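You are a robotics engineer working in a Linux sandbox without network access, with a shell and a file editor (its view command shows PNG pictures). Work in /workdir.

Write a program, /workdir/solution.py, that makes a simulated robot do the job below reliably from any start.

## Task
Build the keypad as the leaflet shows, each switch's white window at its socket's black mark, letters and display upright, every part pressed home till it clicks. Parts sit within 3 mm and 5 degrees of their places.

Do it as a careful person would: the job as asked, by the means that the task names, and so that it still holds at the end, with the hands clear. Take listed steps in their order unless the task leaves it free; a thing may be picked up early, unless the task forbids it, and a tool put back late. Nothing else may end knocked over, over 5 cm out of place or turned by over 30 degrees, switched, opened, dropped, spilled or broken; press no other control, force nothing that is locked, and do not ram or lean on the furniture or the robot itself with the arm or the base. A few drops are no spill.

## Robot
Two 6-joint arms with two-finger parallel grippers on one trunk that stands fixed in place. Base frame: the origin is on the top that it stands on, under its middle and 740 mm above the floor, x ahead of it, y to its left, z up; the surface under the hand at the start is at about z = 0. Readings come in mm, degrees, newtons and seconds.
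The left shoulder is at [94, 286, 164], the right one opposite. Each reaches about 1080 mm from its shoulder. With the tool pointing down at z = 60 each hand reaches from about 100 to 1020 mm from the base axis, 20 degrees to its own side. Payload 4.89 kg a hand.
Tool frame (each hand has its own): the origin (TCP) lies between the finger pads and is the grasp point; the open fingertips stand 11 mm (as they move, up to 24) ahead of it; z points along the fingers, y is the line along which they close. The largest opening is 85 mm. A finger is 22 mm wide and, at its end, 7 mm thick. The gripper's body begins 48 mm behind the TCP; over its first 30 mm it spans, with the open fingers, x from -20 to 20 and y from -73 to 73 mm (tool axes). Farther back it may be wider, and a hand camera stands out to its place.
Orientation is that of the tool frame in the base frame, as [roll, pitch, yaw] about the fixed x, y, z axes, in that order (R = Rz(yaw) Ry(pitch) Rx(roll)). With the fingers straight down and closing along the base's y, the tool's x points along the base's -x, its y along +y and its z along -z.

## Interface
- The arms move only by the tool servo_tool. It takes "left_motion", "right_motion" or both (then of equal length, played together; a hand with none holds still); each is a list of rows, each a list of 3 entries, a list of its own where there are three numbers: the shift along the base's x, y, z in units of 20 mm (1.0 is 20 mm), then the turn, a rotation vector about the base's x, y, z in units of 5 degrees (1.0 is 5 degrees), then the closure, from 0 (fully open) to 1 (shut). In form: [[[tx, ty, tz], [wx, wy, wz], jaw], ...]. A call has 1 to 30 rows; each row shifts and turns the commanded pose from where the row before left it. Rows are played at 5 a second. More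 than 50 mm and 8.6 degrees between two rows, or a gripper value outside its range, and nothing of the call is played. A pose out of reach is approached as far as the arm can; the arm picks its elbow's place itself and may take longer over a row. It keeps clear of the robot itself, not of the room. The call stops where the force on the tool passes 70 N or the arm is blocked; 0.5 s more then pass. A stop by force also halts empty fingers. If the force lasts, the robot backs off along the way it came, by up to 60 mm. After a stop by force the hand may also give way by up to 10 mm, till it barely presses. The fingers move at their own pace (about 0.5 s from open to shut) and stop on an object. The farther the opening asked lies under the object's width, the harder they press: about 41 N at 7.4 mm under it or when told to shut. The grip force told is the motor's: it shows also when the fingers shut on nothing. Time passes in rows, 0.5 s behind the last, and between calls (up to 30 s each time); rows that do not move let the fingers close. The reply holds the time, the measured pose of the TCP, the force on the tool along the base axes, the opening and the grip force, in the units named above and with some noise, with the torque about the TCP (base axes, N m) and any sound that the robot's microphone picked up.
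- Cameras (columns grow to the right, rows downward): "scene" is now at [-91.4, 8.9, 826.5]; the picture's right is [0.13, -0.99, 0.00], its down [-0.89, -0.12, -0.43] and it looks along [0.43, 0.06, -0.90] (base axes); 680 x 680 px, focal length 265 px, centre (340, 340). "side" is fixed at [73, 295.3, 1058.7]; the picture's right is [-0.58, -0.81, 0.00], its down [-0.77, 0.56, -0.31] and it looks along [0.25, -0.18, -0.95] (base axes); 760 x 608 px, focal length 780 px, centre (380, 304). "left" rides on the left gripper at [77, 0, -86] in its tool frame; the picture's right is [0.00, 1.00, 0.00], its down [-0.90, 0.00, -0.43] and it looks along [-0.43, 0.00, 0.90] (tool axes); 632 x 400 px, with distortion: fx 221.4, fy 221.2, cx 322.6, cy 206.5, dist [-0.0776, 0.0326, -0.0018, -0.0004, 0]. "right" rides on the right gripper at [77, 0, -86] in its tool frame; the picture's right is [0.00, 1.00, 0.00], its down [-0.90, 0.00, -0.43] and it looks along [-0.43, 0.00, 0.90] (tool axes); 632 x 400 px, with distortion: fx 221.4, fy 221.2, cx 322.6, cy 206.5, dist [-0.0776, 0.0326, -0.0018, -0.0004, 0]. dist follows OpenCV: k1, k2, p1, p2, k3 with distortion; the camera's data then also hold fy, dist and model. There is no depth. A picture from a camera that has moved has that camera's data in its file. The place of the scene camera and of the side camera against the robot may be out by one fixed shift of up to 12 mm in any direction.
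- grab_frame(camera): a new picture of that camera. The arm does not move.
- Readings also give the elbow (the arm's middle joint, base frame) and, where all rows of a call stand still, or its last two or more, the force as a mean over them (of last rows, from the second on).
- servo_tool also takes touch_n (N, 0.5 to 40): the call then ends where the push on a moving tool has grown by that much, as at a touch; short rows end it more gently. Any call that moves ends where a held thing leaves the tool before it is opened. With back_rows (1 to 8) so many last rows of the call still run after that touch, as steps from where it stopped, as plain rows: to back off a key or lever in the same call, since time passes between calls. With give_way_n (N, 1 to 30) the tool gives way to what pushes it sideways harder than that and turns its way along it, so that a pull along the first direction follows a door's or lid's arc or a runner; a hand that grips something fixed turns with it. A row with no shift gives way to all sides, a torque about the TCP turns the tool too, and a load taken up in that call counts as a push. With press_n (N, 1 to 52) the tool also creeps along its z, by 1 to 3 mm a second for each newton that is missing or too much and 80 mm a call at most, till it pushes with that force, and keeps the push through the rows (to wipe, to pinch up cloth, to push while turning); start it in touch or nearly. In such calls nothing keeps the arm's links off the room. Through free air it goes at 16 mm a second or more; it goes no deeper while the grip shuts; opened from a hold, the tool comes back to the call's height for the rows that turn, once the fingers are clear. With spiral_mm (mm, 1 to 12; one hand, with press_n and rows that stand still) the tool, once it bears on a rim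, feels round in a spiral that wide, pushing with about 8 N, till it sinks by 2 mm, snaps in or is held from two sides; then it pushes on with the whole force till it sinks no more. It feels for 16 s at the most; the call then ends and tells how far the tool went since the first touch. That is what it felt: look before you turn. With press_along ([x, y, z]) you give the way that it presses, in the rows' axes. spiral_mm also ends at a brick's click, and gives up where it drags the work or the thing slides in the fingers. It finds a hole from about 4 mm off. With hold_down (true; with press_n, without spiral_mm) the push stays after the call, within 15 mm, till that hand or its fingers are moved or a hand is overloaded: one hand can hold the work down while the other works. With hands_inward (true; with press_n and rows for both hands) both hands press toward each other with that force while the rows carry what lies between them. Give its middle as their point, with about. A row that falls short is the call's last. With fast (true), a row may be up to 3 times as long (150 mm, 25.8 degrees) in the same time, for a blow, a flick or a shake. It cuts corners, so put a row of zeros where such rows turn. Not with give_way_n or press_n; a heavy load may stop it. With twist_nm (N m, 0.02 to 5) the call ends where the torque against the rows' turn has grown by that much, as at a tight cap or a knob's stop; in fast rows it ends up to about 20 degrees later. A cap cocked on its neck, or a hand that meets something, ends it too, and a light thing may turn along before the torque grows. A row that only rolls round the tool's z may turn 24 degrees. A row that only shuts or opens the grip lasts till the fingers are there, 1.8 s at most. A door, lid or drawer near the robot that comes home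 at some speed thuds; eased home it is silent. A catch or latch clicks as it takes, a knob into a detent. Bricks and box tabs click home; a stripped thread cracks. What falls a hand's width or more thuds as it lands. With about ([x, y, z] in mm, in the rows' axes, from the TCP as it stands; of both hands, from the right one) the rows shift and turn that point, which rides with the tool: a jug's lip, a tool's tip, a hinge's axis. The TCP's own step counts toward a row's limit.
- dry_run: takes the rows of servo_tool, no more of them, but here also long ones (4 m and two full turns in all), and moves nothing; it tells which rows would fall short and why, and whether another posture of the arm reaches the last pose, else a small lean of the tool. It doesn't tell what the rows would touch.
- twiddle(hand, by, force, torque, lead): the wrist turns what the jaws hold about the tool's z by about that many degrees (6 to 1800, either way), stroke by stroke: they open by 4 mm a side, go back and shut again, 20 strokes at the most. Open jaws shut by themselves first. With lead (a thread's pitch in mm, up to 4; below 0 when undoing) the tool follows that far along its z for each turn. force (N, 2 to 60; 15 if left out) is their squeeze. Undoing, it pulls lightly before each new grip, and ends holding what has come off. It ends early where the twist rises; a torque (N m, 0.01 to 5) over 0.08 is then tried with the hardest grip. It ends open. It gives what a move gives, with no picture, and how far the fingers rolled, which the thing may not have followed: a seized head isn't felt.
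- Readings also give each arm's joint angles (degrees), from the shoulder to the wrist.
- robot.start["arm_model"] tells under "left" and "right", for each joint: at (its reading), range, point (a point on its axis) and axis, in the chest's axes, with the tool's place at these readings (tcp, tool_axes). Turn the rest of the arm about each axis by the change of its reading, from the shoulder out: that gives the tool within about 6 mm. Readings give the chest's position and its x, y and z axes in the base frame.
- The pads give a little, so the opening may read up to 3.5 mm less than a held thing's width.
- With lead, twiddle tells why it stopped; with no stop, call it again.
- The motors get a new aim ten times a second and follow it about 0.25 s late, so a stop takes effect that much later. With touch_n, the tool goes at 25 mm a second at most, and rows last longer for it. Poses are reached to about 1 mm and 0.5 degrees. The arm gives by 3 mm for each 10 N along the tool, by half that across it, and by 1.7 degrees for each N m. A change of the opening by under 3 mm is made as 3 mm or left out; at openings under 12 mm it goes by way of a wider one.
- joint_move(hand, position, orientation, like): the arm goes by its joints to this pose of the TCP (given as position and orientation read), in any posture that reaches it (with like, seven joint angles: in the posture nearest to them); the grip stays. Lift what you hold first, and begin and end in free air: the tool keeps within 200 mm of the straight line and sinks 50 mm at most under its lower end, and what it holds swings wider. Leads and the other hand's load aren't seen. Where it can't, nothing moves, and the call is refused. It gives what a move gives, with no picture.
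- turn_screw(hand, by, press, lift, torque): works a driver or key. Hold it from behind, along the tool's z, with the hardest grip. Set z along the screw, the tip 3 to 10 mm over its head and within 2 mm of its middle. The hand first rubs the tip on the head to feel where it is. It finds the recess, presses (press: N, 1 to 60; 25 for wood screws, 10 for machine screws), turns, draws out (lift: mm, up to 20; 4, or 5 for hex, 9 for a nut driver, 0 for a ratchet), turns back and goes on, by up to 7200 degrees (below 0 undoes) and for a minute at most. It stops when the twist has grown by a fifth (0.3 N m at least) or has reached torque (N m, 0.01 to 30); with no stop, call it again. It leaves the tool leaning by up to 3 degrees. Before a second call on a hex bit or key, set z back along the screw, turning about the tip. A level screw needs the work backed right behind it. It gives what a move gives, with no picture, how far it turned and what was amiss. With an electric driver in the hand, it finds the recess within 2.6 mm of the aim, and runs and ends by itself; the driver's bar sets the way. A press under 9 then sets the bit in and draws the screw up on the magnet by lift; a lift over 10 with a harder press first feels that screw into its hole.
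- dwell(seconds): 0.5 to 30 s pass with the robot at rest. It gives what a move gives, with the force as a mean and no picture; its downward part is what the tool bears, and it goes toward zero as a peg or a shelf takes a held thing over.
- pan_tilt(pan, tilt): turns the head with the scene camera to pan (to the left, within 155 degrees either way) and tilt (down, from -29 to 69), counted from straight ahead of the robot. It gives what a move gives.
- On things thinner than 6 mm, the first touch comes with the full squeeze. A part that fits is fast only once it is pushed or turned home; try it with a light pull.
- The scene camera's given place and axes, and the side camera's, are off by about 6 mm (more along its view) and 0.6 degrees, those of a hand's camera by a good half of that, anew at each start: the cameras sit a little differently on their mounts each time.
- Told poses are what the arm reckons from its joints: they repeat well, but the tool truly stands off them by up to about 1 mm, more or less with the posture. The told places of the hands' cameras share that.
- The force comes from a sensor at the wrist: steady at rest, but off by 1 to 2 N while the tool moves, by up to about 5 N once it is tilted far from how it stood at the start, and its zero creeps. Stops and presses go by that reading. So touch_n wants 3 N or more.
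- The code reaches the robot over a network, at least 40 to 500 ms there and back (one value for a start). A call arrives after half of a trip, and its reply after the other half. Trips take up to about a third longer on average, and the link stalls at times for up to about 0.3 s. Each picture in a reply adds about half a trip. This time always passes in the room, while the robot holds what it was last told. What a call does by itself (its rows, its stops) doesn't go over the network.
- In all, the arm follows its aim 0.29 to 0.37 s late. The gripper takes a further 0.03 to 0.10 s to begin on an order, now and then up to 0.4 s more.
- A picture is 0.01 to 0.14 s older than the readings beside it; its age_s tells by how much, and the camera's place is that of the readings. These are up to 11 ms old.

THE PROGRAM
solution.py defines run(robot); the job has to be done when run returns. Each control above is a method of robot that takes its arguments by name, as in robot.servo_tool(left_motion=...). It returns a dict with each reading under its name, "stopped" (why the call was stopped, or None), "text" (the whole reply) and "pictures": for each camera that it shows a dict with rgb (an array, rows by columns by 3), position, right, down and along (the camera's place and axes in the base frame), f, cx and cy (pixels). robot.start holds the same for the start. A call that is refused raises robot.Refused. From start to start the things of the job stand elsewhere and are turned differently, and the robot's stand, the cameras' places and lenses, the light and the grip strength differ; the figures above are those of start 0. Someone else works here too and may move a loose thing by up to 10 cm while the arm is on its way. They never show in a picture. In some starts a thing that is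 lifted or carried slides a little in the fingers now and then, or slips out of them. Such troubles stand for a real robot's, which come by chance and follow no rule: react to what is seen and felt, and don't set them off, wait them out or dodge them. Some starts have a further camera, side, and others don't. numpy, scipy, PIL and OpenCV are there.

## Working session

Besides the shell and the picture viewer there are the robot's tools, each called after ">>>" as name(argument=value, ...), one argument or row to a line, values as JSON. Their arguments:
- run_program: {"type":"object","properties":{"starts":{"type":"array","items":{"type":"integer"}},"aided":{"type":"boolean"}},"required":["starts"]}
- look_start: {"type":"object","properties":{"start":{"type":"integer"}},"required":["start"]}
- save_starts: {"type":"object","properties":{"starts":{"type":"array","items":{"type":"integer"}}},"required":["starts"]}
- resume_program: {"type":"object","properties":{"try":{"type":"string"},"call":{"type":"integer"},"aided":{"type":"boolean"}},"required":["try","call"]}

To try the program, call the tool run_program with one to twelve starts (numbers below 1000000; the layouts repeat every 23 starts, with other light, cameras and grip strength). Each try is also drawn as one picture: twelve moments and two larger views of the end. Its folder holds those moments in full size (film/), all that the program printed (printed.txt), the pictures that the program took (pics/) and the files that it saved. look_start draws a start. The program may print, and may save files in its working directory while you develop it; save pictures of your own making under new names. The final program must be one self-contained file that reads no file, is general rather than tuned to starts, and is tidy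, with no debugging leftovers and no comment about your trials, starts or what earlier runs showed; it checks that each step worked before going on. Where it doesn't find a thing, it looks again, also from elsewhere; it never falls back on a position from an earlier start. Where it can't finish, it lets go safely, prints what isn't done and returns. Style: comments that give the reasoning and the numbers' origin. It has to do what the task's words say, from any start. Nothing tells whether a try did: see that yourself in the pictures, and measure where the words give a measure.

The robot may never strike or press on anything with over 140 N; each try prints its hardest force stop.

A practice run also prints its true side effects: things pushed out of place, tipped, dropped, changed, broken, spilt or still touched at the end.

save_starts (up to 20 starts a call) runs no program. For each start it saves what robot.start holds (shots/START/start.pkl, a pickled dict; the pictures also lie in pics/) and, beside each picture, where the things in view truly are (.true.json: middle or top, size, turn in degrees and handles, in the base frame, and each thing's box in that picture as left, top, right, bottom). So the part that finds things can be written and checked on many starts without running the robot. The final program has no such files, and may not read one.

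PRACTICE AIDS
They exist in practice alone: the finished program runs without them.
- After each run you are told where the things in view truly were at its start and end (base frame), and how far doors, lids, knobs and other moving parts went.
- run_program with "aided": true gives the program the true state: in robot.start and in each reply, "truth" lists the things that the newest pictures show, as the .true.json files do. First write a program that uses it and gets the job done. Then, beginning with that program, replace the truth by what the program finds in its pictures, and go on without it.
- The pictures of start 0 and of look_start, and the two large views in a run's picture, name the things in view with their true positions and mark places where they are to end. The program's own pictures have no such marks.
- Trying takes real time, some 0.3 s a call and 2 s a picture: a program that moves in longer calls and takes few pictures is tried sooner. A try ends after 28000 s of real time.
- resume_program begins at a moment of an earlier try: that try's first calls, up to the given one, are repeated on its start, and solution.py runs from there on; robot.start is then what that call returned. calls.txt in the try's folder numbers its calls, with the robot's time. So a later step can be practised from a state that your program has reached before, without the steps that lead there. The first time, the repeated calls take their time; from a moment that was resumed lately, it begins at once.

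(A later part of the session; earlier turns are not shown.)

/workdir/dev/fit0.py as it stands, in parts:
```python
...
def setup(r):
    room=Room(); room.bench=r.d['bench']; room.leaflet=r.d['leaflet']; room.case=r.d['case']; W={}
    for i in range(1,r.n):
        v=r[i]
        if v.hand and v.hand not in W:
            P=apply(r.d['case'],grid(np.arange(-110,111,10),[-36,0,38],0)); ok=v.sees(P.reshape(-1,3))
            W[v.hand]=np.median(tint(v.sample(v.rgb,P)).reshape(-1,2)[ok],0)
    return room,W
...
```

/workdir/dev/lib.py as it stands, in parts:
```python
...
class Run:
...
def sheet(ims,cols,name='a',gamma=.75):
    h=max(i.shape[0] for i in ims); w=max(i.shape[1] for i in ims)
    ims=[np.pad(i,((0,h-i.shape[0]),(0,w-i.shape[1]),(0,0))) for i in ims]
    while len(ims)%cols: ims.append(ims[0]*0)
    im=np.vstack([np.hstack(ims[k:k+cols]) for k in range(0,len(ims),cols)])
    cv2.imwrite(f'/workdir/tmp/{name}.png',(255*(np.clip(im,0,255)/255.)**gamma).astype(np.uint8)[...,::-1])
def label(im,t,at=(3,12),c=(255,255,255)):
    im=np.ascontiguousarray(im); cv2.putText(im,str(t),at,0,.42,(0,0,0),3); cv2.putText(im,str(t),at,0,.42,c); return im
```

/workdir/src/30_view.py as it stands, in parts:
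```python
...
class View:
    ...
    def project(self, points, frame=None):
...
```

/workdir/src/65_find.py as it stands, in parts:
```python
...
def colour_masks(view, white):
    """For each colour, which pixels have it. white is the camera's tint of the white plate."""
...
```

```bash
cd /workdir; cat src/60_parts.py src/65_find.py; cat dev/t1.py dev/wrap.py
```

```text
# --------------------------------------------------------------- what the parts look like
# A part's frame lies under the middle of its foot; y points to a switch's window and to the top of
# any lettering, so a part in its place has the case's axes. Sizes come from close-up pictures.

BODY, LIGHT, DARK, CYAN = range(4)          # paints

# Outlines of the bold sans-serif capitals, 141 units high; a bar sets a hole apart.
LETTERS = {
    "A": "113,0 101,36 47,36 35,0 5,0 56,141 91,141 142,0|74,119 54,58 94,58",
    "D": "139,72 131,33 107,9 71,0 14,0 14,141 65,141 97,137 120,123 134,101"
         "|110,72 107,92 98,106 83,115 64,118 43,118 43,23 68,23 85,26 98,36 107,52",
    "F": "43,118 43,74 115,74 115,52 43,52 43,0 14,0 14,141 118,141 118,118",
    "H": "104.6,0 104.6,60.4 43.2,60.4 43.2,0 13.7,0 13.7,140.9 43.2,140.9 43.2,84.8 104.6,84.8 104.6,140.9 "
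         "134.1,140.9 134.1,0",
    "J": "52,-2 33,0 19,8 9,20 3,38 32,42 39,26 53,21 66,27 70,44 70,118 42,118 42,141 100,141 100,45 97,25 87,10 72,1",
    "K": "111,0 61,65 43,51 43,0 14,0 14,141 43,141 43,77 107,141 141,141 81,81 146,0",
    "L": "14,0 14,141 43,141 43,23 119,23 119,0",
    "S": "129,41 125,22 113,9 94,1 68,-2 44,0 26,8 13,20 6,37 34,41 39,32 46,25 69,20 92,25 100,39 96,49 86,55 "
         "62,62 40,68 28,73 20,80 14,90 12,104 16,120 27,133 44,140 69,143 92,141 108,135 119,124 125,108 96,104 "
         "87,118 68,122 48,118 41,105 44,96 52,90 75,84 104,76 118,68 126,56"}


def block(x0, x1, y0, y1, z):
    return np.array([[x0, y0, z], [x1, y0, z], [x1, y1, z], [x0, y1, z]], float)


def square(width, z):
    return block(-width / 2, width / 2, -width / 2, width / 2, z)


def circle(diameter, z, count=16):
    angles = np.linspace(0, 2 * np.pi, count, endpoint=False)
    return np.c_[diameter / 2 * np.cos(angles), diameter / 2 * np.sin(angles), np.full(count, z)]


def lettering(letter, z):
    """A letter 7.5 mm high, centred on the cap."""
    loops = [np.array([spot.split(",") for spot in loop.split()], float) for loop in LETTERS[letter].split("|")]
    middle = (loops[0].min(0) + loops[0].max(0)) / 2
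    return [np.c_[(loop - middle) * 7.5 / 141, np.full(len(loop), z)] for loop in loops]


class Shape:
    """A part as a stack of convex solids with flat faces, and the tilts at which it can lie still."""

    def __init__(self, kind, solids, marks, tilts, round_=False):
        """solids: (lower outline, upper outline, paint). marks: (outlines, paint, the solid that bears it)."""
        self.kind, self.tilts, self.round = kind, tilts, round_
        faces = []
        for number, (low, high, paint) in enumerate(solids):
            sides = [np.array([low[k - 1], low[k], high[k], high[k - 1]]) for k in range(len(low))]
            faces += [([face], paint, number) for face in sides + [low[::-1], high]]
        faces += marks
        self.paints, self.solid = (np.array([face[k] for face in faces]) for k in (1, 2))
        self.levels = np.array([[low[0, 2], high[0, 2]] for low, high, _ in solids])
        self.corners = np.concatenate([loop for face in faces for loop in face[0]])
        ends = iter(np.cumsum([0] + [len(loop) for face in faces for loop in face[0]]))
        self.loops = [[slice(start := next(ends), start + len(loop)) for loop in face[0]] for face in faces]
        self.anchors = np.array([face[0][0][0] for face in faces])
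        areas = np.array([np.cross(face[0][0], np.roll(face[0][0], -1, 0)).sum(0) for face in faces])
        self.normals = areas * np.where(np.arange(len(faces)) < len(faces) - len(marks), 1,
                                        np.sign((areas * self.anchors).sum(1)))[:, None]
        self.middle = np.array([0, 0, self.corners[:, 2].max() / 2])
        self.radius = norm(self.corners - self.middle, axis=1).max()

    def faces_seen(self, eye):
        """The faces turned to an eye (part frame), the farthest solid's first."""
        front = np.flatnonzero(((eye - self.anchors) * self.normals).sum(1) > 0)
        away = np.maximum(self.levels[:, 0] - eye[2], eye[2] - self.levels[:, 1])
        return front[np.argsort(-away[self.solid[front]], kind="stable")]

    def lowest(self, frame):
        return apply(frame, self.corners)[:, 2].min()

    def at_rest(self, middle, yaw, tilt, spin):
        return level(*middle, yaw) @ pose(turn=(0, tilt, 0)) @ level(0, 0, 0, spin) @ pose(-self.middle)


# A switch stands on its thin pin, and falls over easily onto one of its flanks.
SWITCH = Shape("switch",
               [(circle(4, 0, 6), circle(4, 3.4, 6), BODY), (square(13.7, 3.4), square(13.7, 8), BODY),
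                (square(15.6, 8), square(15.6, 9), BODY), (square(14.6, 9), square(14, 12.6), BODY),
                (square(14, 12.6), square(12.4, 14.6), BODY), (square(3, 14.6), square(3, 18.1), DARK)],
               [([block(-4, 4, 3.6, 6, 14.6)], LIGHT, 4),
                ([np.array([[-4, 7.25, 9.9], [4, 7.25, 9.9], [4, 7.05, 12.6], [-4, 7.05, 12.6]])], LIGHT, 3),
                ([block(-2.1, 2.1, -0.65, 0.65, 18.2)], LIGHT, 5), ([block(-0.65, 0.65, -2.1, 2.1, 18.2)], LIGHT, 5)],
               (0, 32, 77, 101, 144))
DISPLAY = Shape("display", [(block(-20, 20, -10, 10, 0), block(-20, 20, -10, 10, 12), BODY)],
                [([block(-16.2, 16.2, -7, -4.5, 12)], CYAN, 0), ([block(-15.3, 15.3, -1.3, 4.9, 12)], LIGHT, 0)],
                (0, 90, 180))
KNOB = Shape("knob", [(circle(21.8, 0), circle(21.8, 15), BODY), (circle(21.8, 15), circle(19.8, 16), BODY)],
             [([circle(6.5, 0)[::-1] - [0, 0, 0.01]], DARK, 0)], (0, 90, 180), round_=True)


def cap(letter, paint):
    return Shape("cap", [(square(18, 0), square(16.4, 8), BODY), (square(16.4, 8), square(13.4, 12), BODY)],
                 [(lettering(letter, 12.1), paint, 1), ([square(5, -0.01)], DARK, 0)], (0, 100, 180))


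CAPS = {"blue": cap("A", LIGHT), "white": cap("S", DARK), "pink": cap("D", LIGHT), "yellow": cap("F", DARK),
        "green": cap("H", LIGHT), "red": cap("J", LIGHT), "orange": cap("K", DARK), "purple": cap("L", LIGHT)}
HUES = {"red": 358, "orange": 22, "yellow": 47, "green": 135, "teal": 180, "blue": 218, "purple": 270, "pink": 330}


def shapes_of(colour):
    """The kit's shapes in a colour. The knobs' gold is too near yellow to tell by hue."""
    shapes = [SWITCH] * (colour in HUES) + [KNOB] * (colour == "yellow") + [DISPLAY] * (colour == "black")
    return shapes + ([CAPS[colour]] if colour in CAPS else [])


# ------------------------------------------------------------------- finding the parts

WOOD_TINT = np.array([0.165, -0.23])        # of the bench, against the white plate


class Blob:
    """A patch of one colour in a picture."""

    def __init__(self, view, colour, pixels, is_cut, height):
        self.colour, self.is_cut, self.count = colour, is_cut, len(pixels)
        self.hull = cv2.convexHull(pixels.astype(np.float32))[:, 0]
        self.middle = middle_of(self.hull)
        self.rgb = np.median(view.rgb[pixels[:, 1], pixels[:, 0]], axis=0)
        self.place = view.on_plane(self.middle, height)[0]
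        # Its size across the line of sight, in mm; half a pixel all round belongs to it too.
        way = self.place - view.eye
        rays = view.rays(np.concatenate([self.hull + step for step in itertools.product((-0.5, 0.5), repeat=2)]))
        outline = Box.rod(view.eye, self.place, 0).local(view.eye + rays * norm(way))[:, :2].astype(np.float32)
        self.narrow, self.long = sorted(cv2.minAreaRect(outline)[1])
        self.fill = self.count / (cv2.contourArea(self.hull) + cv2.arcLength(self.hull, True) / 2 + 1)


def middle_of(outline):
    moments = cv2.moments(cv2.convexHull(outline.astype(np.float32)))
    return np.array([moments["m10"], moments["m01"]]) / moments["m00"] if moments["m00"] else outline.mean(0)


def colour_masks(view, white):
    """For each colour, which pixels have it. white is the camera's tint of the white plate."""
    smooth = cv2.GaussianBlur(view.rgb.astype(np.float32), (0, 0), 0.6)
    tints = tint(smooth) - white
    woodiness = tints @ WOOD_TINT / (WOOD_TINT @ WOOD_TINT)      # 0 for grey, 1 for wood, more in its shadows
    is_coloured = norm(tints - np.clip(woodiness, 0, 1.6)[..., None] * WOOD_TINT, axis=-1) > 0.24
    hue = cv2.cvtColor((smooth / np.exp([white[0], 0, white[1]])).astype(np.float32), cv2.COLOR_RGB2HSV)[..., 0]
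    nearest = np.abs(wrapped(np.arange(361)[:, None] - list(HUES.values()))).argmin(1)[hue.astype(int)]
    masks = {colour: is_coloured & (nearest == k) for k, colour in enumerate(HUES)}
    is_wood = ~is_coloured & (np.abs(woodiness - 1) < 0.3)
    wood_level = np.median(smooth[..., 1][is_wood]) if is_wood.any() else 100
    is_grey = ~is_coloured & (woodiness < 0.55)
    masks["white"] = is_grey & (smooth[..., 1] > 0.6 * wood_level)
    masks["black"] = (is_grey | (smooth[..., 0] < 0.42 * wood_level) & ~is_coloured
                      | is_coloured & (np.abs(hue - 200) < 30))     # with its cyan bar and its glints
    return masks


def find_blobs(view, white, room, built):
    """The blobs on the bench that have the size of a part, and the foam trays. built: boxes to pass over."""
    rows, columns = view.rgb.shape[:2]
    ground = view.on_plane(grid(np.arange(1, columns, 3.0), np.arange(1, rows, 3.0), 0)[..., :2], 2)
    near = np.all((ground[:, :2] > room.bench[0] - 15) & (ground[:, :2] < room.bench[1]), 1)
    near &= norm(ground - view.eye, axis=1) < min(600, 2.4 * view.eye[2])
    near[near] = view.sees(ground[near], room.tall_boxes() + built, border=0)
    beside_case = near.copy()
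    beside_case[near] = ~Box(room.case @ pose((0, 0, -11)), (127, 48, 13)).hides(view.eye, ground[near])
    near, beside_case = (np.kron(m.reshape(-1, (columns + 1) // 3), np.ones((3, 3), bool)) for m in (near, beside_case))
    blobs, trays = [], []
    for colour, mask in colour_masks(view, white).items():
        usable = np.zeros_like(mask)
        usable[:near.shape[0], :near.shape[1]] = (near if colour in HUES else beside_case)[:rows, :columns]
        rim = cv2.erode(usable.astype(np.uint8), np.ones((3, 3)), borderValue=0) == 0
        _, labels, stats, _ = cv2.connectedComponentsWithStats((mask & usable).astype(np.uint8))
        for number in np.flatnonzero(stats[1:, 4] >= 14) + 1:
            x, y, width, height, _ = stats[number]
            pixels = np.argwhere(labels[y:y + height, x:x + width] == number)[:, ::-1] + [x, y]
            blob = Blob(view, colour, pixels, rim[pixels[:, 1], pixels[:, 0]].any(), 9)
            least, most = {"black": (26, 58), "white": (13, 36)}.get(colour, (11, 40))
            if least < blob.long < most and blob.narrow > 9 and blob.fill > 0.4:
                if colour != "black" or view.rgb[pixels[:, 1], pixels[:, 0], 0].min() < 0.4 * view.rgb[..., 0].mean():
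                    blobs.append(blob)
            elif colour == "white" and not blob.is_cut:
                middle, sides, yaw = cv2.minAreaRect(view.on_plane(blob.hull, 12)[:, :2].astype(np.float32))
                if 40 < min(sides) < 62 and 148 < max(sides) < 175:
                    trays.append(level(*middle, 7, yaw + 90 * (sides[0] < sides[1])))
    # A glint on a part, or the fringe where it meets the wood, is no part of its own.
    blobs.sort(key=lambda blob: (blob.colour != "black", blob.colour == "white", -blob.count))
    return [blob for k, blob in enumerate(blobs)
            if not any(norm(blob.place - other.place) < 14 for other in blobs[:k])], trays


class Patch:
    """The piece of a picture round a part, to be compared with drawings of that part."""

    FINE = 4        # drawings are made this many times finer than the picture

    def __init__(self, view, outline, body, span=56):
        """outline: pixels that bound the part. body: its colour. span: the most pixels to work with."""
        self.view, self.middle = view, middle_of(outline)
        extent = np.ptp(outline, axis=0)
        self.scale = min(1.0, span / (1.3 * extent.max() + 8))
        self.size = np.ceil((1.3 * extent + 8) * self.scale).astype(int)
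        self.corner = np.round((outline.min(0) + outline.max(0) - self.size / self.scale) / 2)
        warp = np.c_[np.eye(2) / self.scale, self.corner]
        smooth = cv2.GaussianBlur(view.rgb.astype(np.float32), (0, 0), 0.6 / self.scale)
        image = cv2.warpAffine(smooth, warp, tuple(self.size), flags=cv2.INTER_LINEAR | cv2.WARP_INVERSE_MAP,
                               borderMode=cv2.BORDER_REPLICATE)
        self.blur = np.hypot(0.6, 0.7 * self.scale)          # ours and the lens's
        inside = np.zeros(self.size[::-1], np.uint8)
        cv2.fillConvexPoly(inside, np.round((outline - self.corner) * self.scale).astype(np.int32), 1)
        inside = cv2.dilate(inside, cv2.getStructuringElement(cv2.MORPH_ELLIPSE, (5, 5)))
        behind = cv2.inpaint(np.round(image).astype(np.uint8), inside, 2, cv2.INPAINT_TELEA)
        behind = np.where(inside[..., None], behind, image)
        unit = np.percentile(image.max(2), 90)
        self.image, self.behind = image.reshape(-1, 3) / unit, behind.reshape(-1, 3) / unit
        self.paints = np.array([body / unit, (1, 1, 1), (0.3, 0.3, 0.3), (0.35, 0.75, 0.9)])
        self.contrast = ((self.image - self.behind) ** 2).sum()
        self.cell = np.kron(np.arange(self.size.prod()).reshape(self.size[::-1]), np.ones((self.FINE,) * 2, int)).ravel()

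    def misfit(self, shape, frame):
        """Picture less drawing. Light and glints vary, so each face takes the colour that fits it best."""
        faces = shape.faces_seen(apply(inv(frame), self.view.eye))
        pixels = ((self.view.project(apply(frame, shape.corners)) - self.corner) * self.scale + 0.5) * self.FINE - 0.5
        pixels = np.round(16 * pixels).astype(np.int32)
        canvas = np.zeros(self.size[::-1] * self.FINE, np.uint8)
        for number, face in enumerate(faces, 1):
            cv2.fillPoly(canvas, [pixels[loop] for loop in shape.loops[face]], number, shift=4)
        count = len(faces) + 1
        cover = np.bincount(self.cell * count + canvas.ravel(), minlength=len(self.image) * count)
        cover = cover.astype(np.float32).reshape(*self.size[::-1], count) / self.FINE ** 2
        cover = cv2.GaussianBlur(cover, (5, 5), self.blur).reshape(-1, count)
        wanted, cover, usual = self.image - cover[:, :1] * self.behind, cover[:, 1:], self.paints[shape.paints[faces]]
        pull = 1.0      # a face keeps to its paint as if a pixel more of it had been seen
        colours = np.linalg.solve(cover.T @ cover + pull * np.eye(count - 1), cover.T @ wanted + pull * usual)
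        self.drawing = self.image - wanted + cover @ colours  # dev
        strain = np.zeros((len(shape.paints), 3))
        strain[faces] = np.sqrt(pull) * (colours - usual)
        return np.r_[wanted - cover @ colours, strain].ravel()


def refine(shape, patches, frame, slack, axes=np.eye(4), rounds=6):
    """Improves a part's pose against the patches (Levenberg-Marquardt); gives it with its cost.

    slack: how far it may shift along and turn about the axes before that costs as much as noise.
    """
    middle, slack = apply(frame, shape.middle), np.array(slack, float)
    free = np.flatnonzero(slack)
    nudge = np.array([0.2, 0.2, 0.2, 1.5, 1.5, 1.5])

    def placed(x):
        step = pose(axes[:3, :3] @ x[:3] + middle, axes[:3, :3] @ x[3:])
        return step @ pose(-middle) @ frame

    def misfit(x):      # 0.15: a pixel's noise, allowing for what neighbouring pixels share
        return np.concatenate([patch.misfit(shape, placed(x)) for patch in patches] + [0.15 * x[free] / slack[free]])

    x = np.zeros(6)
    errors = misfit(x)
    for _ in range(rounds):
        slopes = np.array([(misfit(x + nudge * np.eye(6)[k]) - misfit(x - nudge * np.eye(6)[k])) / 2 for k in free])
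        step = np.zeros(6)
        step[free] = -np.linalg.solve(slopes @ slopes.T + 1e-4 * np.eye(len(free)), slopes @ errors) * nudge[free]
        tries = [(misfit(x + share * step), share) for share in (0.4, 1, 2.2)]
        better, share = min(tries, key=lambda t: t[0] @ t[0])
        gain = 1 - (better @ better) / (errors @ errors)
        if gain > 0:
            x, errors = x + share * step, better
        if gain < 0.003:
            break
    return placed(x), errors @ errors


def centred(shape, frame, patches):
    """The frame shifted so that the part's outline has its middle where the patches have theirs."""
    system, right = 1e-3 * np.eye(3), np.zeros(3)
    for patch in patches:
        view = patch.view
        drawn, seen = view.rays([middle_of(view.project(apply(frame, shape.corners))), patch.middle])
        across = np.eye(3) - np.outer(seen, seen)
        system += across
        right += across @ (seen - drawn) * norm(apply(frame, shape.middle) - view.eye)
    return moved(frame, np.linalg.solve(system, right))


def recognise(sightings):
    """What a blob is and how it lies, from (view, blob) in two pictures or more.

    Gives the shape, its frame, the share of the blob left unexplained, and by what share the same
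    pose turned a quarter or half round fits worse.
    """
    rough, exact = ([Patch(view, blob.hull, blob.rgb, span) for view, blob in sightings] for span in (26, 60))
    place = sightings[0][1].place
    trials = []
    for shape in shapes_of(sightings[0][1].colour):
        place = apply(centred(shape, shape.at_rest(place, 0, 0, 0), rough), shape.middle)
        for tilt in shape.tilts:
            tipped = tilt % 180 > 0
            spins = (0, 90, 180, 270) if tipped and not shape.round else (0,)
            yaws = range(0, 360, 18) if tipped or not shape.round else (0,)
            frames = [centred(shape, shape.at_rest(place, yaw, tilt, spin), rough) for yaw in yaws for spin in spins]
            costs = [sum((patch.misfit(shape, frame) ** 2).sum() for patch in rough) for frame in frames]
            trials += [(shape, frames[k]) for k in np.argsort(costs)[:3]]
    slack = (9, 9, 9, 2, 2, 90)
    trials = [(shape, *refine(shape, rough, frame, (9, 9, 9, 0, 0, 90), rounds=3)) for shape, frame in trials]
    trials = [(shape, *refine(shape, exact, frame, slack, rounds=3))
              for shape, frame, _ in sorted(trials, key=lambda t: t[2])[:4]]
    shape, frame, _ = min(trials, key=lambda t: t[2])
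    turns = sorted((refine(shape, exact, frame @ level(0, 0, 0, spin), slack)
                    for spin in ((0,) if shape.round else (0, 180) if shape is DISPLAY else (0, 90, 180, 270))),
                   key=lambda t: t[1])
    frame, cost = turns[0]
    lead = turns[1][1] / cost - 1 if len(turns) > 1 else 1.0
    recognise.debug = exact, [(t[0].kind, round(tilt_of(t[1])), round(t[2] / cost, 2)) for t in trials]  # dev
    return shape, frame, cost / sum(patch.contrast for patch in exact), lead


class Job:
    def __init__(self, robot):
        self.room = Room(); self.hands = Hands(robot, self.room)

def run(robot):
    room = Room(); hands = Hands(robot, room)
    for hand in HANDS:
        hands.shift(hand, UP * max(0, 390 - hands.tool(hand)[2, 3]), step=35)
    room.bench = np.array([[-100, -900], [max(hands.tool(h)[0, 3] for h in HANDS) + 70, 900]])
    for hand in HANDS:
        goal = Skeleton(hand, np.r_[-50, 330, 390, 0, 90, 0]).tools[0]
        hands.go(hand, goal); hands.park(hand)
    robot.pan_tilt(pan=0, tilt=62)
    view = hands.picture('scene')
    room.bench = find_bench(view); room.leaflet = find_leaflet(view)
    case, score = match_case(view, (300, 0), 400, range(0, 360, 5), 3, room.tall_boxes())
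    say('bench', room.bench.ravel(), 'leaflet', room.leaflet[:3, 3], yaw_of(room.leaflet), 'case', case[:3, 3], yaw_of(case), score)
    room.case = case; survey = []
    for hand in HANDS:
        v = hands.look(room.case[:3, 3], 230, lean=10, hands=[hand])
        y = yaw_of(room.case) + np.arange(-9, 10, 1.5)
        case, score = match_case(v, room.case[:3, 3], 40, np.r_[y, y + 180], 1.5)
        E = np.concatenate([PLATE_EDGES, *SOCKET_EDGES])
        room.case, share, _ = fit_edges([v], E, case, (4, 2.5), (5, 5, 3, 3))
        say(hand, case[:3, 3], yaw_of(case), score, room.case[:3, 3], yaw_of(room.case), share)
        views = [v]
        for x, d, lean in ((-50, 150, -10), (50, 150, -10), (0, 140, 0), (-50, 130, 25), (50, 130, 0), (0, 160, -20)):
            views.append(hands.look(apply(room.case, (x, 0, 0)), d, lean=lean, avoid=[w.eye for w in views], off_axis=20, hands=[hand]))
        room.case[2, 3] = PLATE_Z
        for w in views:
            seen, score = match_case(w, room.case[:3, 3], 12, [yaw_of(room.case)], 1)
            w.frame = moved(w.frame, room.case[:3, 3] - seen[:3, 3]); say('   ', room.case[:3, 3] - seen[:3, 3], score)
        room.case, share, hands.mount[hand] = fit_edges(views, E, room.case, (4, 2.5, 2), (5, 5, .1, 3), room.tall_boxes(), remount=True)
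        say(hand, room.case[:3, 3], yaw_of(room.case), share, change(np.eye(4), hands.mount[hand]))
        s = -MIRROR[hand][1]
        for x, y in ((300, 60), (330, 250), (500, 300), (520, 500), (330, 480), (200, 600), (190, 330), (110, 160)):
            v = hands.look((x, s * y, 8), 290, lean=15, off_axis=20, hands=[hand]); survey.append(v.index if v else None)
    _KEEP.update(survey=survey, mount=hands.mount, case=room.case, leaflet=room.leaflet, bench=room.bench)
    say(survey)
    things = []
    for d in _VIEWS:
        for t in d['truth'] or []:
            if t['size'][0] < 60 and not any(norm(np.subtract(t['centre'], u['centre'])) < 5 for u in things): things.append(t)
    things.sort(key=lambda t: t['centre'][1]); close = []; _KEEP['close'] = close
    room.trays = []; room.doubt = 20
    for t in things:
        views = []
        for k in range(2):
            v = hands.look(t['centre'], 115, avoid=[w.eye for w in views])
            if v: views.append(v)
        close.append((t, [v.index for v in views])); say(t['name'], t['centre'], [(v.hand, round(norm(v.eye - t['centre']))) for v in views])


# ---- dev wrapper: keeps every view for offline work
np.set_printoptions(precision=2, suppress=True, linewidth=200)
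_VIEWS = []
_picture = Hands.picture
def _keep(self, camera):
    v = _picture(self, camera)
    d = dict(v.__dict__); d['blockers'] = [b.__dict__ for b in v.blockers]
    d['rgb'] = cv2.imencode('.png', v.rgb)[1]; d['truth'] = getattr(self.robot, '_truth', None); d['width'] = self.width(v.hand or 'left')
    v.index = len(_VIEWS); _VIEWS.append(d); say('  pic', v.index, camera, 't', self.reply['time_s'], 'real', round(_time.time() - _T0))
    return v
Hands.picture = _keep
class _Spy:
    def __init__(s, r): s._r = r; s.start = r.start; s.Refused = r.Refused; s._truth = None; s.calls = 0
    def __getattr__(s, n):
        f = getattr(s._r, n)
        def g(**k):
            s.calls += 1; r = f(**k)
            if n == 'grab_frame': s._truth = r.get('truth')
            h = [l for l in r['text'].split('\n') if l.startswith(('heard', 'stops so far')) or 'left the' in l or 'slid' in l]
            if h: say('      !', s.calls, h)
            return r
        return g
_run = run; _T0 = _time.time(); _KEEP = {}
def run(robot):
    try: _run(_Spy(robot))
    finally:
        _pickle.dump(dict(views=_VIEWS, **_KEEP), open('views.pkl', 'wb')); say('real', _time.time() - _T0, 'cpu', _time.process_time())
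```

```bash
cd /workdir; cat dev/lib.py dev/fit0.py dev/truth.py; ls runs | tail -12; ls runs/016_start1 | head -20; ls shots | wc -l
```

```text
"""exec the src modules into one namespace (dev lines kept)"""
import glob,sys,types
S=types.ModuleType('S'); sys.modules['S']=S
for f in sorted(glob.glob('/workdir/src/*.py')): exec(compile(open(f).read(),f,'exec'),S.__dict__)
globals().update({k:v for k,v in S.__dict__.items() if not k.startswith('__')})
np.set_printoptions(precision=2,suppress=True,linewidth=170)
import pickle
S.say=say=lambda *a: None
def _box(d):
    b=Box.__new__(Box); b.__dict__.update(d); return b
class Run:
    def __init__(s,name):
        s.dir=sorted(glob.glob(f'/workdir/runs/{name}') or glob.glob(f'/workdir/runs/{name}*'))[-1]; s.d=pickle.load(open(s.dir+'/views.pkl','rb')); s.n=len(s.d['views'])
    def __getitem__(s,i):
        d=dict(s.d['views'][i]); v=View.__new__(View); v.__dict__.update(d); v.rgb=cv2.imdecode(d['rgb'],1); v.blockers=[_box(b) for b in d['blockers']]; v.index=i
        if v.hand and 'mount' in s.d: v.frame=v.told@s.d['mount'][v.hand]
        return v
def sheet(ims,cols,name='a',gamma=.75):
    h=max(i.shape[0] for i in ims); w=max(i.shape[1] for i in ims)
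    ims=[np.pad(i,((0,h-i.shape[0]),(0,w-i.shape[1]),(0,0))) for i in ims]
    while len(ims)%cols: ims.append(ims[0]*0)
    im=np.vstack([np.hstack(ims[k:k+cols]) for k in range(0,len(ims),cols)])
    cv2.imwrite(f'/workdir/tmp/{name}.png',(255*(np.clip(im,0,255)/255.)**gamma).astype(np.uint8)[...,::-1])
def label(im,t,at=(3,12),c=(255,255,255)):
    im=np.ascontiguousarray(im); cv2.putText(im,str(t),at,0,.42,(0,0,0),3); cv2.putText(im,str(t),at,0,.42,c); return im
from lib import *
import sys,time
def setup(r):
    room=Room(); room.bench=r.d['bench']; room.leaflet=r.d['leaflet']; room.case=r.d['case']; W={}
    for i in range(1,r.n):
        v=r[i]
        if v.hand and v.hand not in W:
            P=apply(r.d['case'],grid(np.arange(-110,111,10),[-36,0,38],0)); ok=v.sees(P.reshape(-1,3))
            W[v.hand]=np.median(tint(v.sample(v.rgb,P)).reshape(-1,2)[ok],0)
    return room,W
def tile(p,shape,frame,s=110):
    p.misfit(shape,frame); f=lambda a:cv2.resize(np.clip(a*230,0,255).astype(np.uint8).reshape(*p.size[::-1],3),(s,s),interpolation=cv2.INTER_CUBIC)
    return np.hstack([f(p.image),f(p.drawing)])
if __name__=='__main__':
  ims=[]
  for n in sys.argv[1:]:
    r=Run('016_start'+n); room,W=setup(r)
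    for t,I in r.d['close']:
        t0=time.time(); S_=[]
        for i in I:
            v=r[i]; B,_=find_blobs(v,W[v.hand],room,[]); B=[b for b in B if norm(b.place-t['centre'])<15]
            if B: S_.append((v,B[0]))
        if len(S_)<2 or S_[0][1].colour!=S_[1][1].colour: print(n,t['name'],I,'NO BLOB',[b.colour for v,b in S_]); continue
        t1=time.time(); sh,F,un,lead=recognise(S_); ex,tr=recognise.debug
        e=apply(F,sh.middle)-t['centre']; dy=wrapped(yaw_of(F)-t['yaw'])
        bad=sh.kind not in t['name'] or abs(tilt_of(F)-t['tilt'])>5 or abs(dy)>4 or norm(e)>2
        print(n,I[0],S_[0][1].colour,sh.kind,'e',e.round(1),'yaw %.1f tilt %.0f/%d un %.3f lead %.2f'%(dy,tilt_of(F),t['tilt'],un,lead),[x for x in tr if x[0]!=sh.kind or abs(x[1]-tilt_of(F))>10][:1],'%.1f %.1fs'%(t1-t0,time.time()-t1),'BAD'*int(bad))
        ims.append(label(np.hstack([tile(p,sh,F) for p in ex]),'%s %d'%(n,I[0])))
  sheet(ims,4,gamma=1)
import json,glob,numpy as np
def truth(n):
    T=[]
    for f in sorted(glob.glob(f'/workdir/shots/{n}/pics/*.true.json')):
        for t in json.load(open(f))['things']:
            if not any(t['name']==u['name'] and t['centre']==u['centre'] for u in T): T.append(t)
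    return T
if __name__=='__main__':
    import collections
    for n in range(23):
        T=truth(n); c=collections.Counter(t['name'] for t in T)
        P=np.array([t['centre'][:2] for t in T if t['size'][0]<60]); D=np.linalg.norm(P[:,None]-P,axis=2)+1e3*np.eye(len(P))
        k=[t for t in T if t['name']=='keypad case'][0]; a=np.radians(k['yaw']); L=(P-k['centre'][:2])@np.array([[np.cos(a),-np.sin(a)],[np.sin(a),np.cos(a)]])
        dc=np.linalg.norm(np.maximum(np.abs(L)-[125,46],0),axis=1).min()
        db=np.minimum(np.linalg.norm(P-[60,420],axis=1),np.linalg.norm(P-[60,-420],axis=1))
        print(n,list(c.values()),'minsep %.0f'%D.min(),'case',k['centre'][:2],k['yaw'],'gap %.0f'%dc,'base',np.sort(db)[:4].round(),'post %.0f'%np.linalg.norm(P,axis=1).min())
    print(c); print([ (t['name'],t['centre'],t['yaw']) for t in truth(0)])
010_start0
011_start0
012_start0
013_start0
014_start0
015_start1
016_start1
016_start13
016_start2
016_start27
016_start33
016_start9
calls.txt
film
film.png
log.txt
pics
printed.txt
solution.py
views.pkl
23
```

View /workdir/start0/pics/000_scene.png

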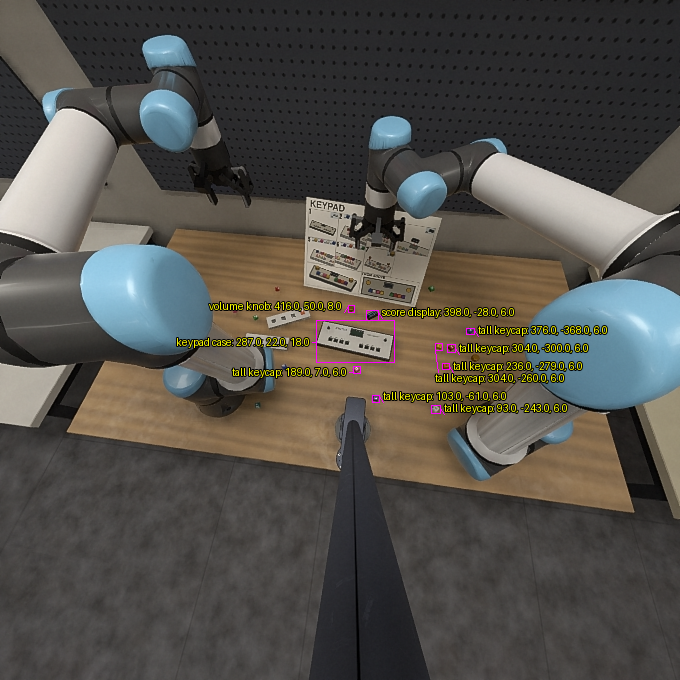

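```bash
cd /workdir/dev; python fit0.py 2 9 13 33 2>&1 | cut -c1-170; python truth.py | cut -c1-200
```

```text
2 31 green cap e [ 0.6  0.1 -0.2] yaw -0.5 tilt 1/0 un 0.021 lead 0.02 [('switch', 3, np.float64(9.44))] 0.4 1.8s 
2 33 red cap e [ 0.8 -0.3 -0.8] yaw 0.8 tilt 2/0 un 0.017 lead 3.53 [('cap', 98, np.float64(14.06))] 0.3 2.0s 
2 35 yellow cap e [ 0.6 -1.  -0.7] yaw -0.2 tilt 0/0 un 0.033 lead 1.44 [('knob', 91, np.float64(3.81))] 0.4 2.1s 
2 37 black display e [-0.5 -0.3 -0.8] yaw -0.3 tilt 2/0 un 0.131 lead 0.33 [('display', 178, np.float64(1.33))] 0.4 0.8s 
2 39 white cap e [ 0.4  0.1 -0.6] yaw -0.1 tilt 1/0 un 0.025 lead 0.05 [('cap', 102, np.float64(6.45))] 0.4 1.0s 
2 41 blue cap e [ 0.2  0.1 -0.9] yaw -0.6 tilt 1/0 un 0.020 lead 2.57 [('cap', 171, np.float64(9.21))] 0.4 1.9s 
2 43 pink cap e [ 0.7 -0.4 -0.8] yaw 0.8 tilt 0/0 un 0.037 lead 0.49 [('switch', 2, np.float64(4.74))] 0.5 2.3s 
2 key switch [45, 46] NO BLOB []
2 47 red switch e [ 0.2 -0.4 -0.1] yaw 0.8 tilt 1/0 un 0.055 lead 6.59 [('switch', 32, np.float64(3.68))] 0.6 2.3s 
2 49 pink switch e [ 0.3 -0.2 -0.6] yaw -0.0 tilt 1/0 un 0.018 lead 5.72 [('switch', 33, np.float64(5.92))] 0.5 1.9s 
2 51 orange switch e [-0.1  0.2  0.1] yaw -0.4 tilt 1/0 un 0.033 lead 7.13 [('switch', 28, np.float64(5.25))] 0.7 2.4s 
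2 53 teal switch e [-0.5 -0.1 -0.6] yaw -0.5 tilt 0/0 un 0.039 lead 5.81 [('switch', 27, np.float64(4.61))] 0.4 1.7s 
2 55 yellow switch e [-0.  -0.1 -0.2] yaw 0.1 tilt 0/0 un 0.049 lead 2.94 [('switch', 31, np.float64(4.03))] 0.5 2.2s 
2 57 purple switch e [-0.4 -0.7 -0.3] yaw 1.4 tilt 0/0 un 0.048 lead 4.12 [('switch', 30, np.float64(3.42))] 0.5 2.3s 
2 59 green switch e [-0.4 -0.9  0.2] yaw -1.4 tilt 33/32 un 0.056 lead 6.58 [('switch', 71, np.float64(4.84))] 0.4 1.8s 
9 tall keycap [31, 32] NO BLOB ['blue', 'black']
9 33 black display e [-0.8  0.8  0.5] yaw -0.3 tilt 1/0 un 0.048 lead 1.85 [('display', 179, np.float64(3.09))] 0.4 0.7s 
9 35 red cap e [-1.1  0.9 -0.2] yaw 0.4 tilt 1/0 un 0.015 lead 4.07 [('cap', 175, np.float64(13.66))] 0.4 2.5s 
9 37 pink cap e [-0.5  0.1 -0.5] yaw 0.5 tilt 1/0 un 0.037 lead 0.91 [('switch', 7, np.float64(6.57))] 0.4 2.1s 
9 39 green cap e [-1.   0.4 -0.6] yaw 0.8 tilt 1/0 un 0.014 lead 0.06 [('cap', 104, np.float64(16.7))] 0.4 2.2s 
9 41 yellow cap e [-0.3  0.3 -0.5] yaw -0.2 tilt 0/0 un 0.039 lead 1.73 [('knob', 91, np.float64(4.1))] 0.4 2.6s 
9 43 orange cap e [-0.3 -0.1 -0.2] yaw 0.6 tilt 0/0 un 0.047 lead 0.69 [('cap', 95, np.float64(3.65))] 0.5 2.4s 
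9 45 white cap e [-0.6  0.7 -0.4] yaw -0.2 tilt 0/0 un 0.044 lead 0.06 [('cap', 171, np.float64(4.44))] 0.3 1.0s 
9 47 orange switch e [-0.7  0.8 -0.3] yaw -0.4 tilt 1/0 un 0.051 lead 4.70 [('switch', 24, np.float64(2.85))] 0.5 2.6s 
9 49 blue switch e [-0.3  0.3 -0.3] yaw 1.1 tilt 0/0 un 0.037 lead 3.89 [('switch', 29, np.float64(4.15))] 0.5 2.4s 
9 51 red switch e [-0.5  0.  -0.4] yaw 0.8 tilt 1/0 un 0.045 lead 6.57 [('switch', 30, np.float64(5.87))] 0.5 3.1s 
9 53 yellow switch e [ 0.1  0.4 -0.2] yaw 0.4 tilt 1/0 un 0.045 lead 1.13 [('switch', 28, np.float64(3.75))] 0.4 2.3s 
9 55 teal switch e [-1.   0.1 -0.3] yaw 6.5 tilt 77/77 un 0.092 lead 0.09 [('switch', 101, np.float64(1.24))] 0.4 1.3s BAD
9 57 green switch e [-0.7  0.4 -0.5] yaw 1.1 tilt 0/0 un 0.060 lead 6.30 [('switch', 30, np.float64(4.74))] 0.5 1.8s 
13 31 red cap e [-0.7 -0.5 -0.5] yaw -0.4 tilt 2/0 un 0.030 lead 4.19 [('switch', 2, np.float64(8.56))] 0.3 1.8s 
13 33 yellow cap e [-0.5 -0.8 -0.6] yaw 1.0 tilt 1/0 un 0.043 lead 1.46 [('knob', 89, np.float64(3.86))] 0.3 1.9s 
13 35 blue cap e [-0.4 -0.2 -0.3] yaw -0.3 tilt 0/0 un 0.016 lead 2.67 [('cap', 98, np.float64(13.11))] 0.4 1.6s 
13 37 white cap e [-0.2 -0.6 -0.3] yaw 1.1 tilt 1/0 un 0.051 lead 0.06 [('cap', 95, np.float64(5.09))] 0.3 0.7s 
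13 39 black display e [ 0.2  0.1 -0. ] yaw 0.3 tilt 1/0 un 0.031 lead 2.35 [('display', 178, np.float64(3.47))] 0.3 0.6s 
13 tall keycap [41, 42] NO BLOB ['green']
13 43 pink cap e [-0.4 -0.7 -0.7] yaw 1.1 tilt 1/0 un 0.034 lead 0.50 [('switch', 4, np.float64(5.09))] 0.3 1.8s 
13 45 teal switch e [-0.4 -0.4 -0.4] yaw 0.9 tilt 2/0 un 0.071 lead 3.64 [] 0.4 1.6s 
13 47 orange switch e [-0.6 -0.5 -0.2] yaw 1.2 tilt 1/0 un 0.066 lead 4.52 [('switch', 19, np.float64(2.35))] 0.5 2.8s 
13 49 yellow switch e [-0.3 -0.4 -0.4] yaw 0.3 tilt 1/0 un 0.063 lead 2.90 [('switch', 31, np.float64(3.6))] 0.3 1.6s 
13 51 pink switch e [-0.9  0.3 -0.3] yaw 0.9 tilt 4/0 un 0.058 lead 2.91 [('switch', 107, np.float64(3.42))] 0.3 1.2s 
13 53 red switch e [ 0.3 -0.1  0. ] yaw 0.0 tilt 1/0 un 0.033 lead 4.27 [('switch', 29, np.float64(3.8))] 0.3 1.3s 
13 key switch [55, 56] NO BLOB ['blue', 'black']
13 57 green switch e [-0.5  0.4 -0.4] yaw 2.0 tilt 99/101 un 0.074 lead 2.00 [('switch', 4, np.float64(2.39))] 0.4 1.6s 
13 59 purple switch e [-0.8 -0.1  0. ] yaw 0.6 tilt 2/0 un 0.054 lead 5.47 [('switch', 38, np.float64(3.98))] 0.3 1.4s 
33 31 black display e [-0.4 -0.4 -0.3] yaw 0.5 tilt 1/0 un 0.018 lead 2.65 [('display', 179, np.float64(3.54))] 0.3 0.5s 
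33 33 pink cap e [ 0.1 -0.4 -1. ] yaw -0.6 tilt 1/0 un 0.021 lead 1.12 [('switch', 101, np.float64(8.68))] 0.3 1.4s 
33 tall keycap [35, 36] NO BLOB ['white']
33 tall keycap [37, 38] NO BLOB ['blue', 'black']
33 39 green cap e [-0.1 -0.  -0.4] yaw -1.0 tilt 1/0 un 0.015 lead 0.02 [('cap', 98, np.float64(18.5))] 0.3 1.7s 
33 41 red cap e [ 0.7 -0.8 -0.3] yaw -0.3 tilt 1/0 un 0.022 lead 4.67 [('cap', 171, np.float64(12.08))] 0.3 1.6s 
33 43 yellow cap e [ 0.1 -1.  -0.6] yaw -0.0 tilt 1/0 un 0.036 lead 2.45 [('knob', 90, np.float64(5.58))] 0.4 1.5s 
33 45 blue switch e [ 0.2 -0.7 -0.5] yaw 0.3 tilt 1/0 un 0.029 lead 8.10 [('switch', 34, np.float64(5.84))] 0.4 1.9s 
33 47 red switch e [ 0.  -0.8 -0.2] yaw 0.4 tilt 1/0 un 0.035 lead 8.62 [('switch', 35, np.float64(6.8))] 0.4 2.2s 
33 49 orange switch e [ 0.5 -0.8 -0.2] yaw 0.1 tilt 0/0 un 0.034 lead 6.96 [('switch', 32, np.float64(6.74))] 0.4 1.9s 
33 51 teal switch e [ 0.1 -0.8  0. ] yaw -1.0 tilt 0/0 un 0.032 lead 4.98 [('switch', 33, np.float64(4.42))] 0.4 2.6s 
33 53 yellow switch e [ 0.3 -0.6 -0.1] yaw 0.1 tilt 1/0 un 0.050 lead 2.73 [('switch', 13, np.float64(1.97))] 0.5 2.6s 
33 55 pink switch e [ 0.2 -0.1 -0.3] yaw -1.4 tilt 0/0 un 0.047 lead 3.00 [('switch', 34, np.float64(3.51))] 0.5 2.6s 
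33 57 purple switch e [-0.1 -0.8 -0.1] yaw -0.5 tilt 1/0 un 0.018 lead 5.53 [('switch', 25, np.float64(8.53))] 0.5 2.4s 
33 59 green switch e [-0.  -0.4 -0.1] yaw -0.8 tilt 31/32 un 0.046 lead 2.28 [('switch', 145, np.float64(4.75))] 0.6 2.0s 
0 [1, 5, 1, 8, 1] minsep 40 case [287.0, 22.0] -97.0 gap 49 base [180. 189. 226. 272.] post 120
1 [1, 8, 1, 6] minsep 54 case [345.0, 14.0] 93.0 gap 42 base [122. 184. 236. 283.] post 258
2 [1, 8, 1, 6] minsep 47 case [338.0, 50.0] -90.0 gap 28 base [122. 196. 257. 287.] post 222
3 [1, 8, 1, 6] minsep 35 case [213.0, 3.0] 179.0 gap 33 base [116. 190. 218. 259.] post 145
4 [1, 8, 1, 6] minsep 39 case [284.0, 169.0] 10.0 gap 28 base [136. 168. 191. 236.] post 84
5 [1, 8, 1, 6] minsep 35 case [219.0, 14.0] 23.0 gap 76 base [224. 256. 305. 308.] post 195
6 [1, 8, 1, 6] minsep 56 case [338.0, 53.0] -82.0 gap 55 base [203. 231. 280. 295.] post 256
7 [1, 8, 1, 6] minsep 58 case [227.0, 90.0] -11.0 gap 75 base [140. 155. 230. 271.] post 168
8 [1, 8, 1, 6] minsep 44 case [327.0, 15.0] -87.0 gap 40 base [170. 205. 242. 274.] post 208
9 [1, 8, 1, 6] minsep 52 case [297.0, 94.0] -58.0 gap 46 base [126. 169. 218. 223.] post 265
10 [1, 8, 1, 6] minsep 34 case [141.0, 21.0] 93.0 gap 106 base [208. 219. 234. 307.] post 329
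11 [1, 8, 1, 6] minsep 35 case [273.0, -14.0] -167.0 gap 73 base [106. 183. 276. 309.] post 199
12 [1, 8, 1, 6] minsep 43 case [218.0, -100.0] 101.0 gap 40 base [143. 147. 153. 161.] post 178
13 [1, 8, 1, 6] minsep 59 case [362.0, 49.0] -96.0 gap 66 base [187. 216. 248. 272.] post 179
14 [1, 8, 1, 6] minsep 49 case [334.0, 105.0] -177.0 gap 31 base [219. 232. 247. 258.] post 188
15 [1, 8, 1, 6] minsep 34 case [331.0, 7.0] -89.0 gap 29 base [232. 247. 259. 261.] post 244
16 [1, 8, 1, 6] minsep 49 case [189.0, 114.0] 177.0 gap 45 base [189. 189. 197. 209.] post 170
17 [1, 8, 1, 6] minsep 35 case [307.0, 43.0] -97.0 gap 55 base [143. 173. 193. 228.] post 102
18 [1, 8, 1, 6] minsep 43 case [217.0, 100.0] 84.0 gap 44 base [139. 185. 215. 258.] post 152
19 [1, 8, 1, 6] minsep 48 case [248.0, -68.0] 180.0 gap 31 base [209. 233. 278. 282.] post 185
20 [1, 8, 1, 6] minsep 42 case [338.0, 50.0] -90.0 gap 27 base [147. 158. 232. 252.] post 165
21 [1, 8, 1, 6] minsep 35 case [281.0, -117.0] 2.0 gap 42 base [233. 243. 277. 299.] post 176
22 [1, 7, 1, 6, 1] minsep 40 case [354.0, -30.0] -90.0 gap 31 base [230. 234. 251. 297.] post 249
Counter({'key switch': 7, 'tall keycap': 6, 'keypad case': 1, 'score display': 1, 'volume knob': 1})
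[('keypad case', [287.0, 22.0, 18.0], -97.0), ('key switch', [468.0, 333.0, 9.0], -165.0), ('key switch', [247.0, 447.0, 9.0], -139.0), ('key switch', [337.0, 383.0, 9.0], -139.0), ('key switch', [374
```

```bash
cd /workdir/dev; cat > fail0.py <<'E'
from fit0 import *
ims=[]
for n,I in (('9',[31,32]),('13',[41,42,55,56]),('33',[35,36,37,38]),('27',[31,32,33,34]),('2',[45,46])):
    r=Run('016_start'+n); room,W=setup(r)
    for i in I:
        v=r[i]; t=[t for t,J in r.d['close'] if i in J][0]; c=v.project(np.array(t['centre'])).astype(int)
        M=colour_masks(v,W[v.hand]); cut=lambda a:cv2.resize(np.pad(a,((60,60),(60,60),(0,0)))[c[1]:c[1]+120,c[0]:c[0]+120],(200,200),interpolation=cv2.INTER_NEAREST)
        m=np.zeros_like(v.rgb)
        for k,col in (('black',(90,90,90)),('white',(255,255,255)),('blue',(0,0,255)),('teal',(0,255,255)),('green',(0,255,0)),('purple',(160,0,255)),('red',(255,0,0)),('pink',(255,120,200)),('orange',(255,140,0)),('yellow',(255,255,0))): m[M[k]]=col
        ims+=[label(cut(v.rgb),'%s %d'%(n,i)),cut(m)]
sheet(ims,8,gamma=.9)
E
python fail0.py
```

```text
(no output)
```

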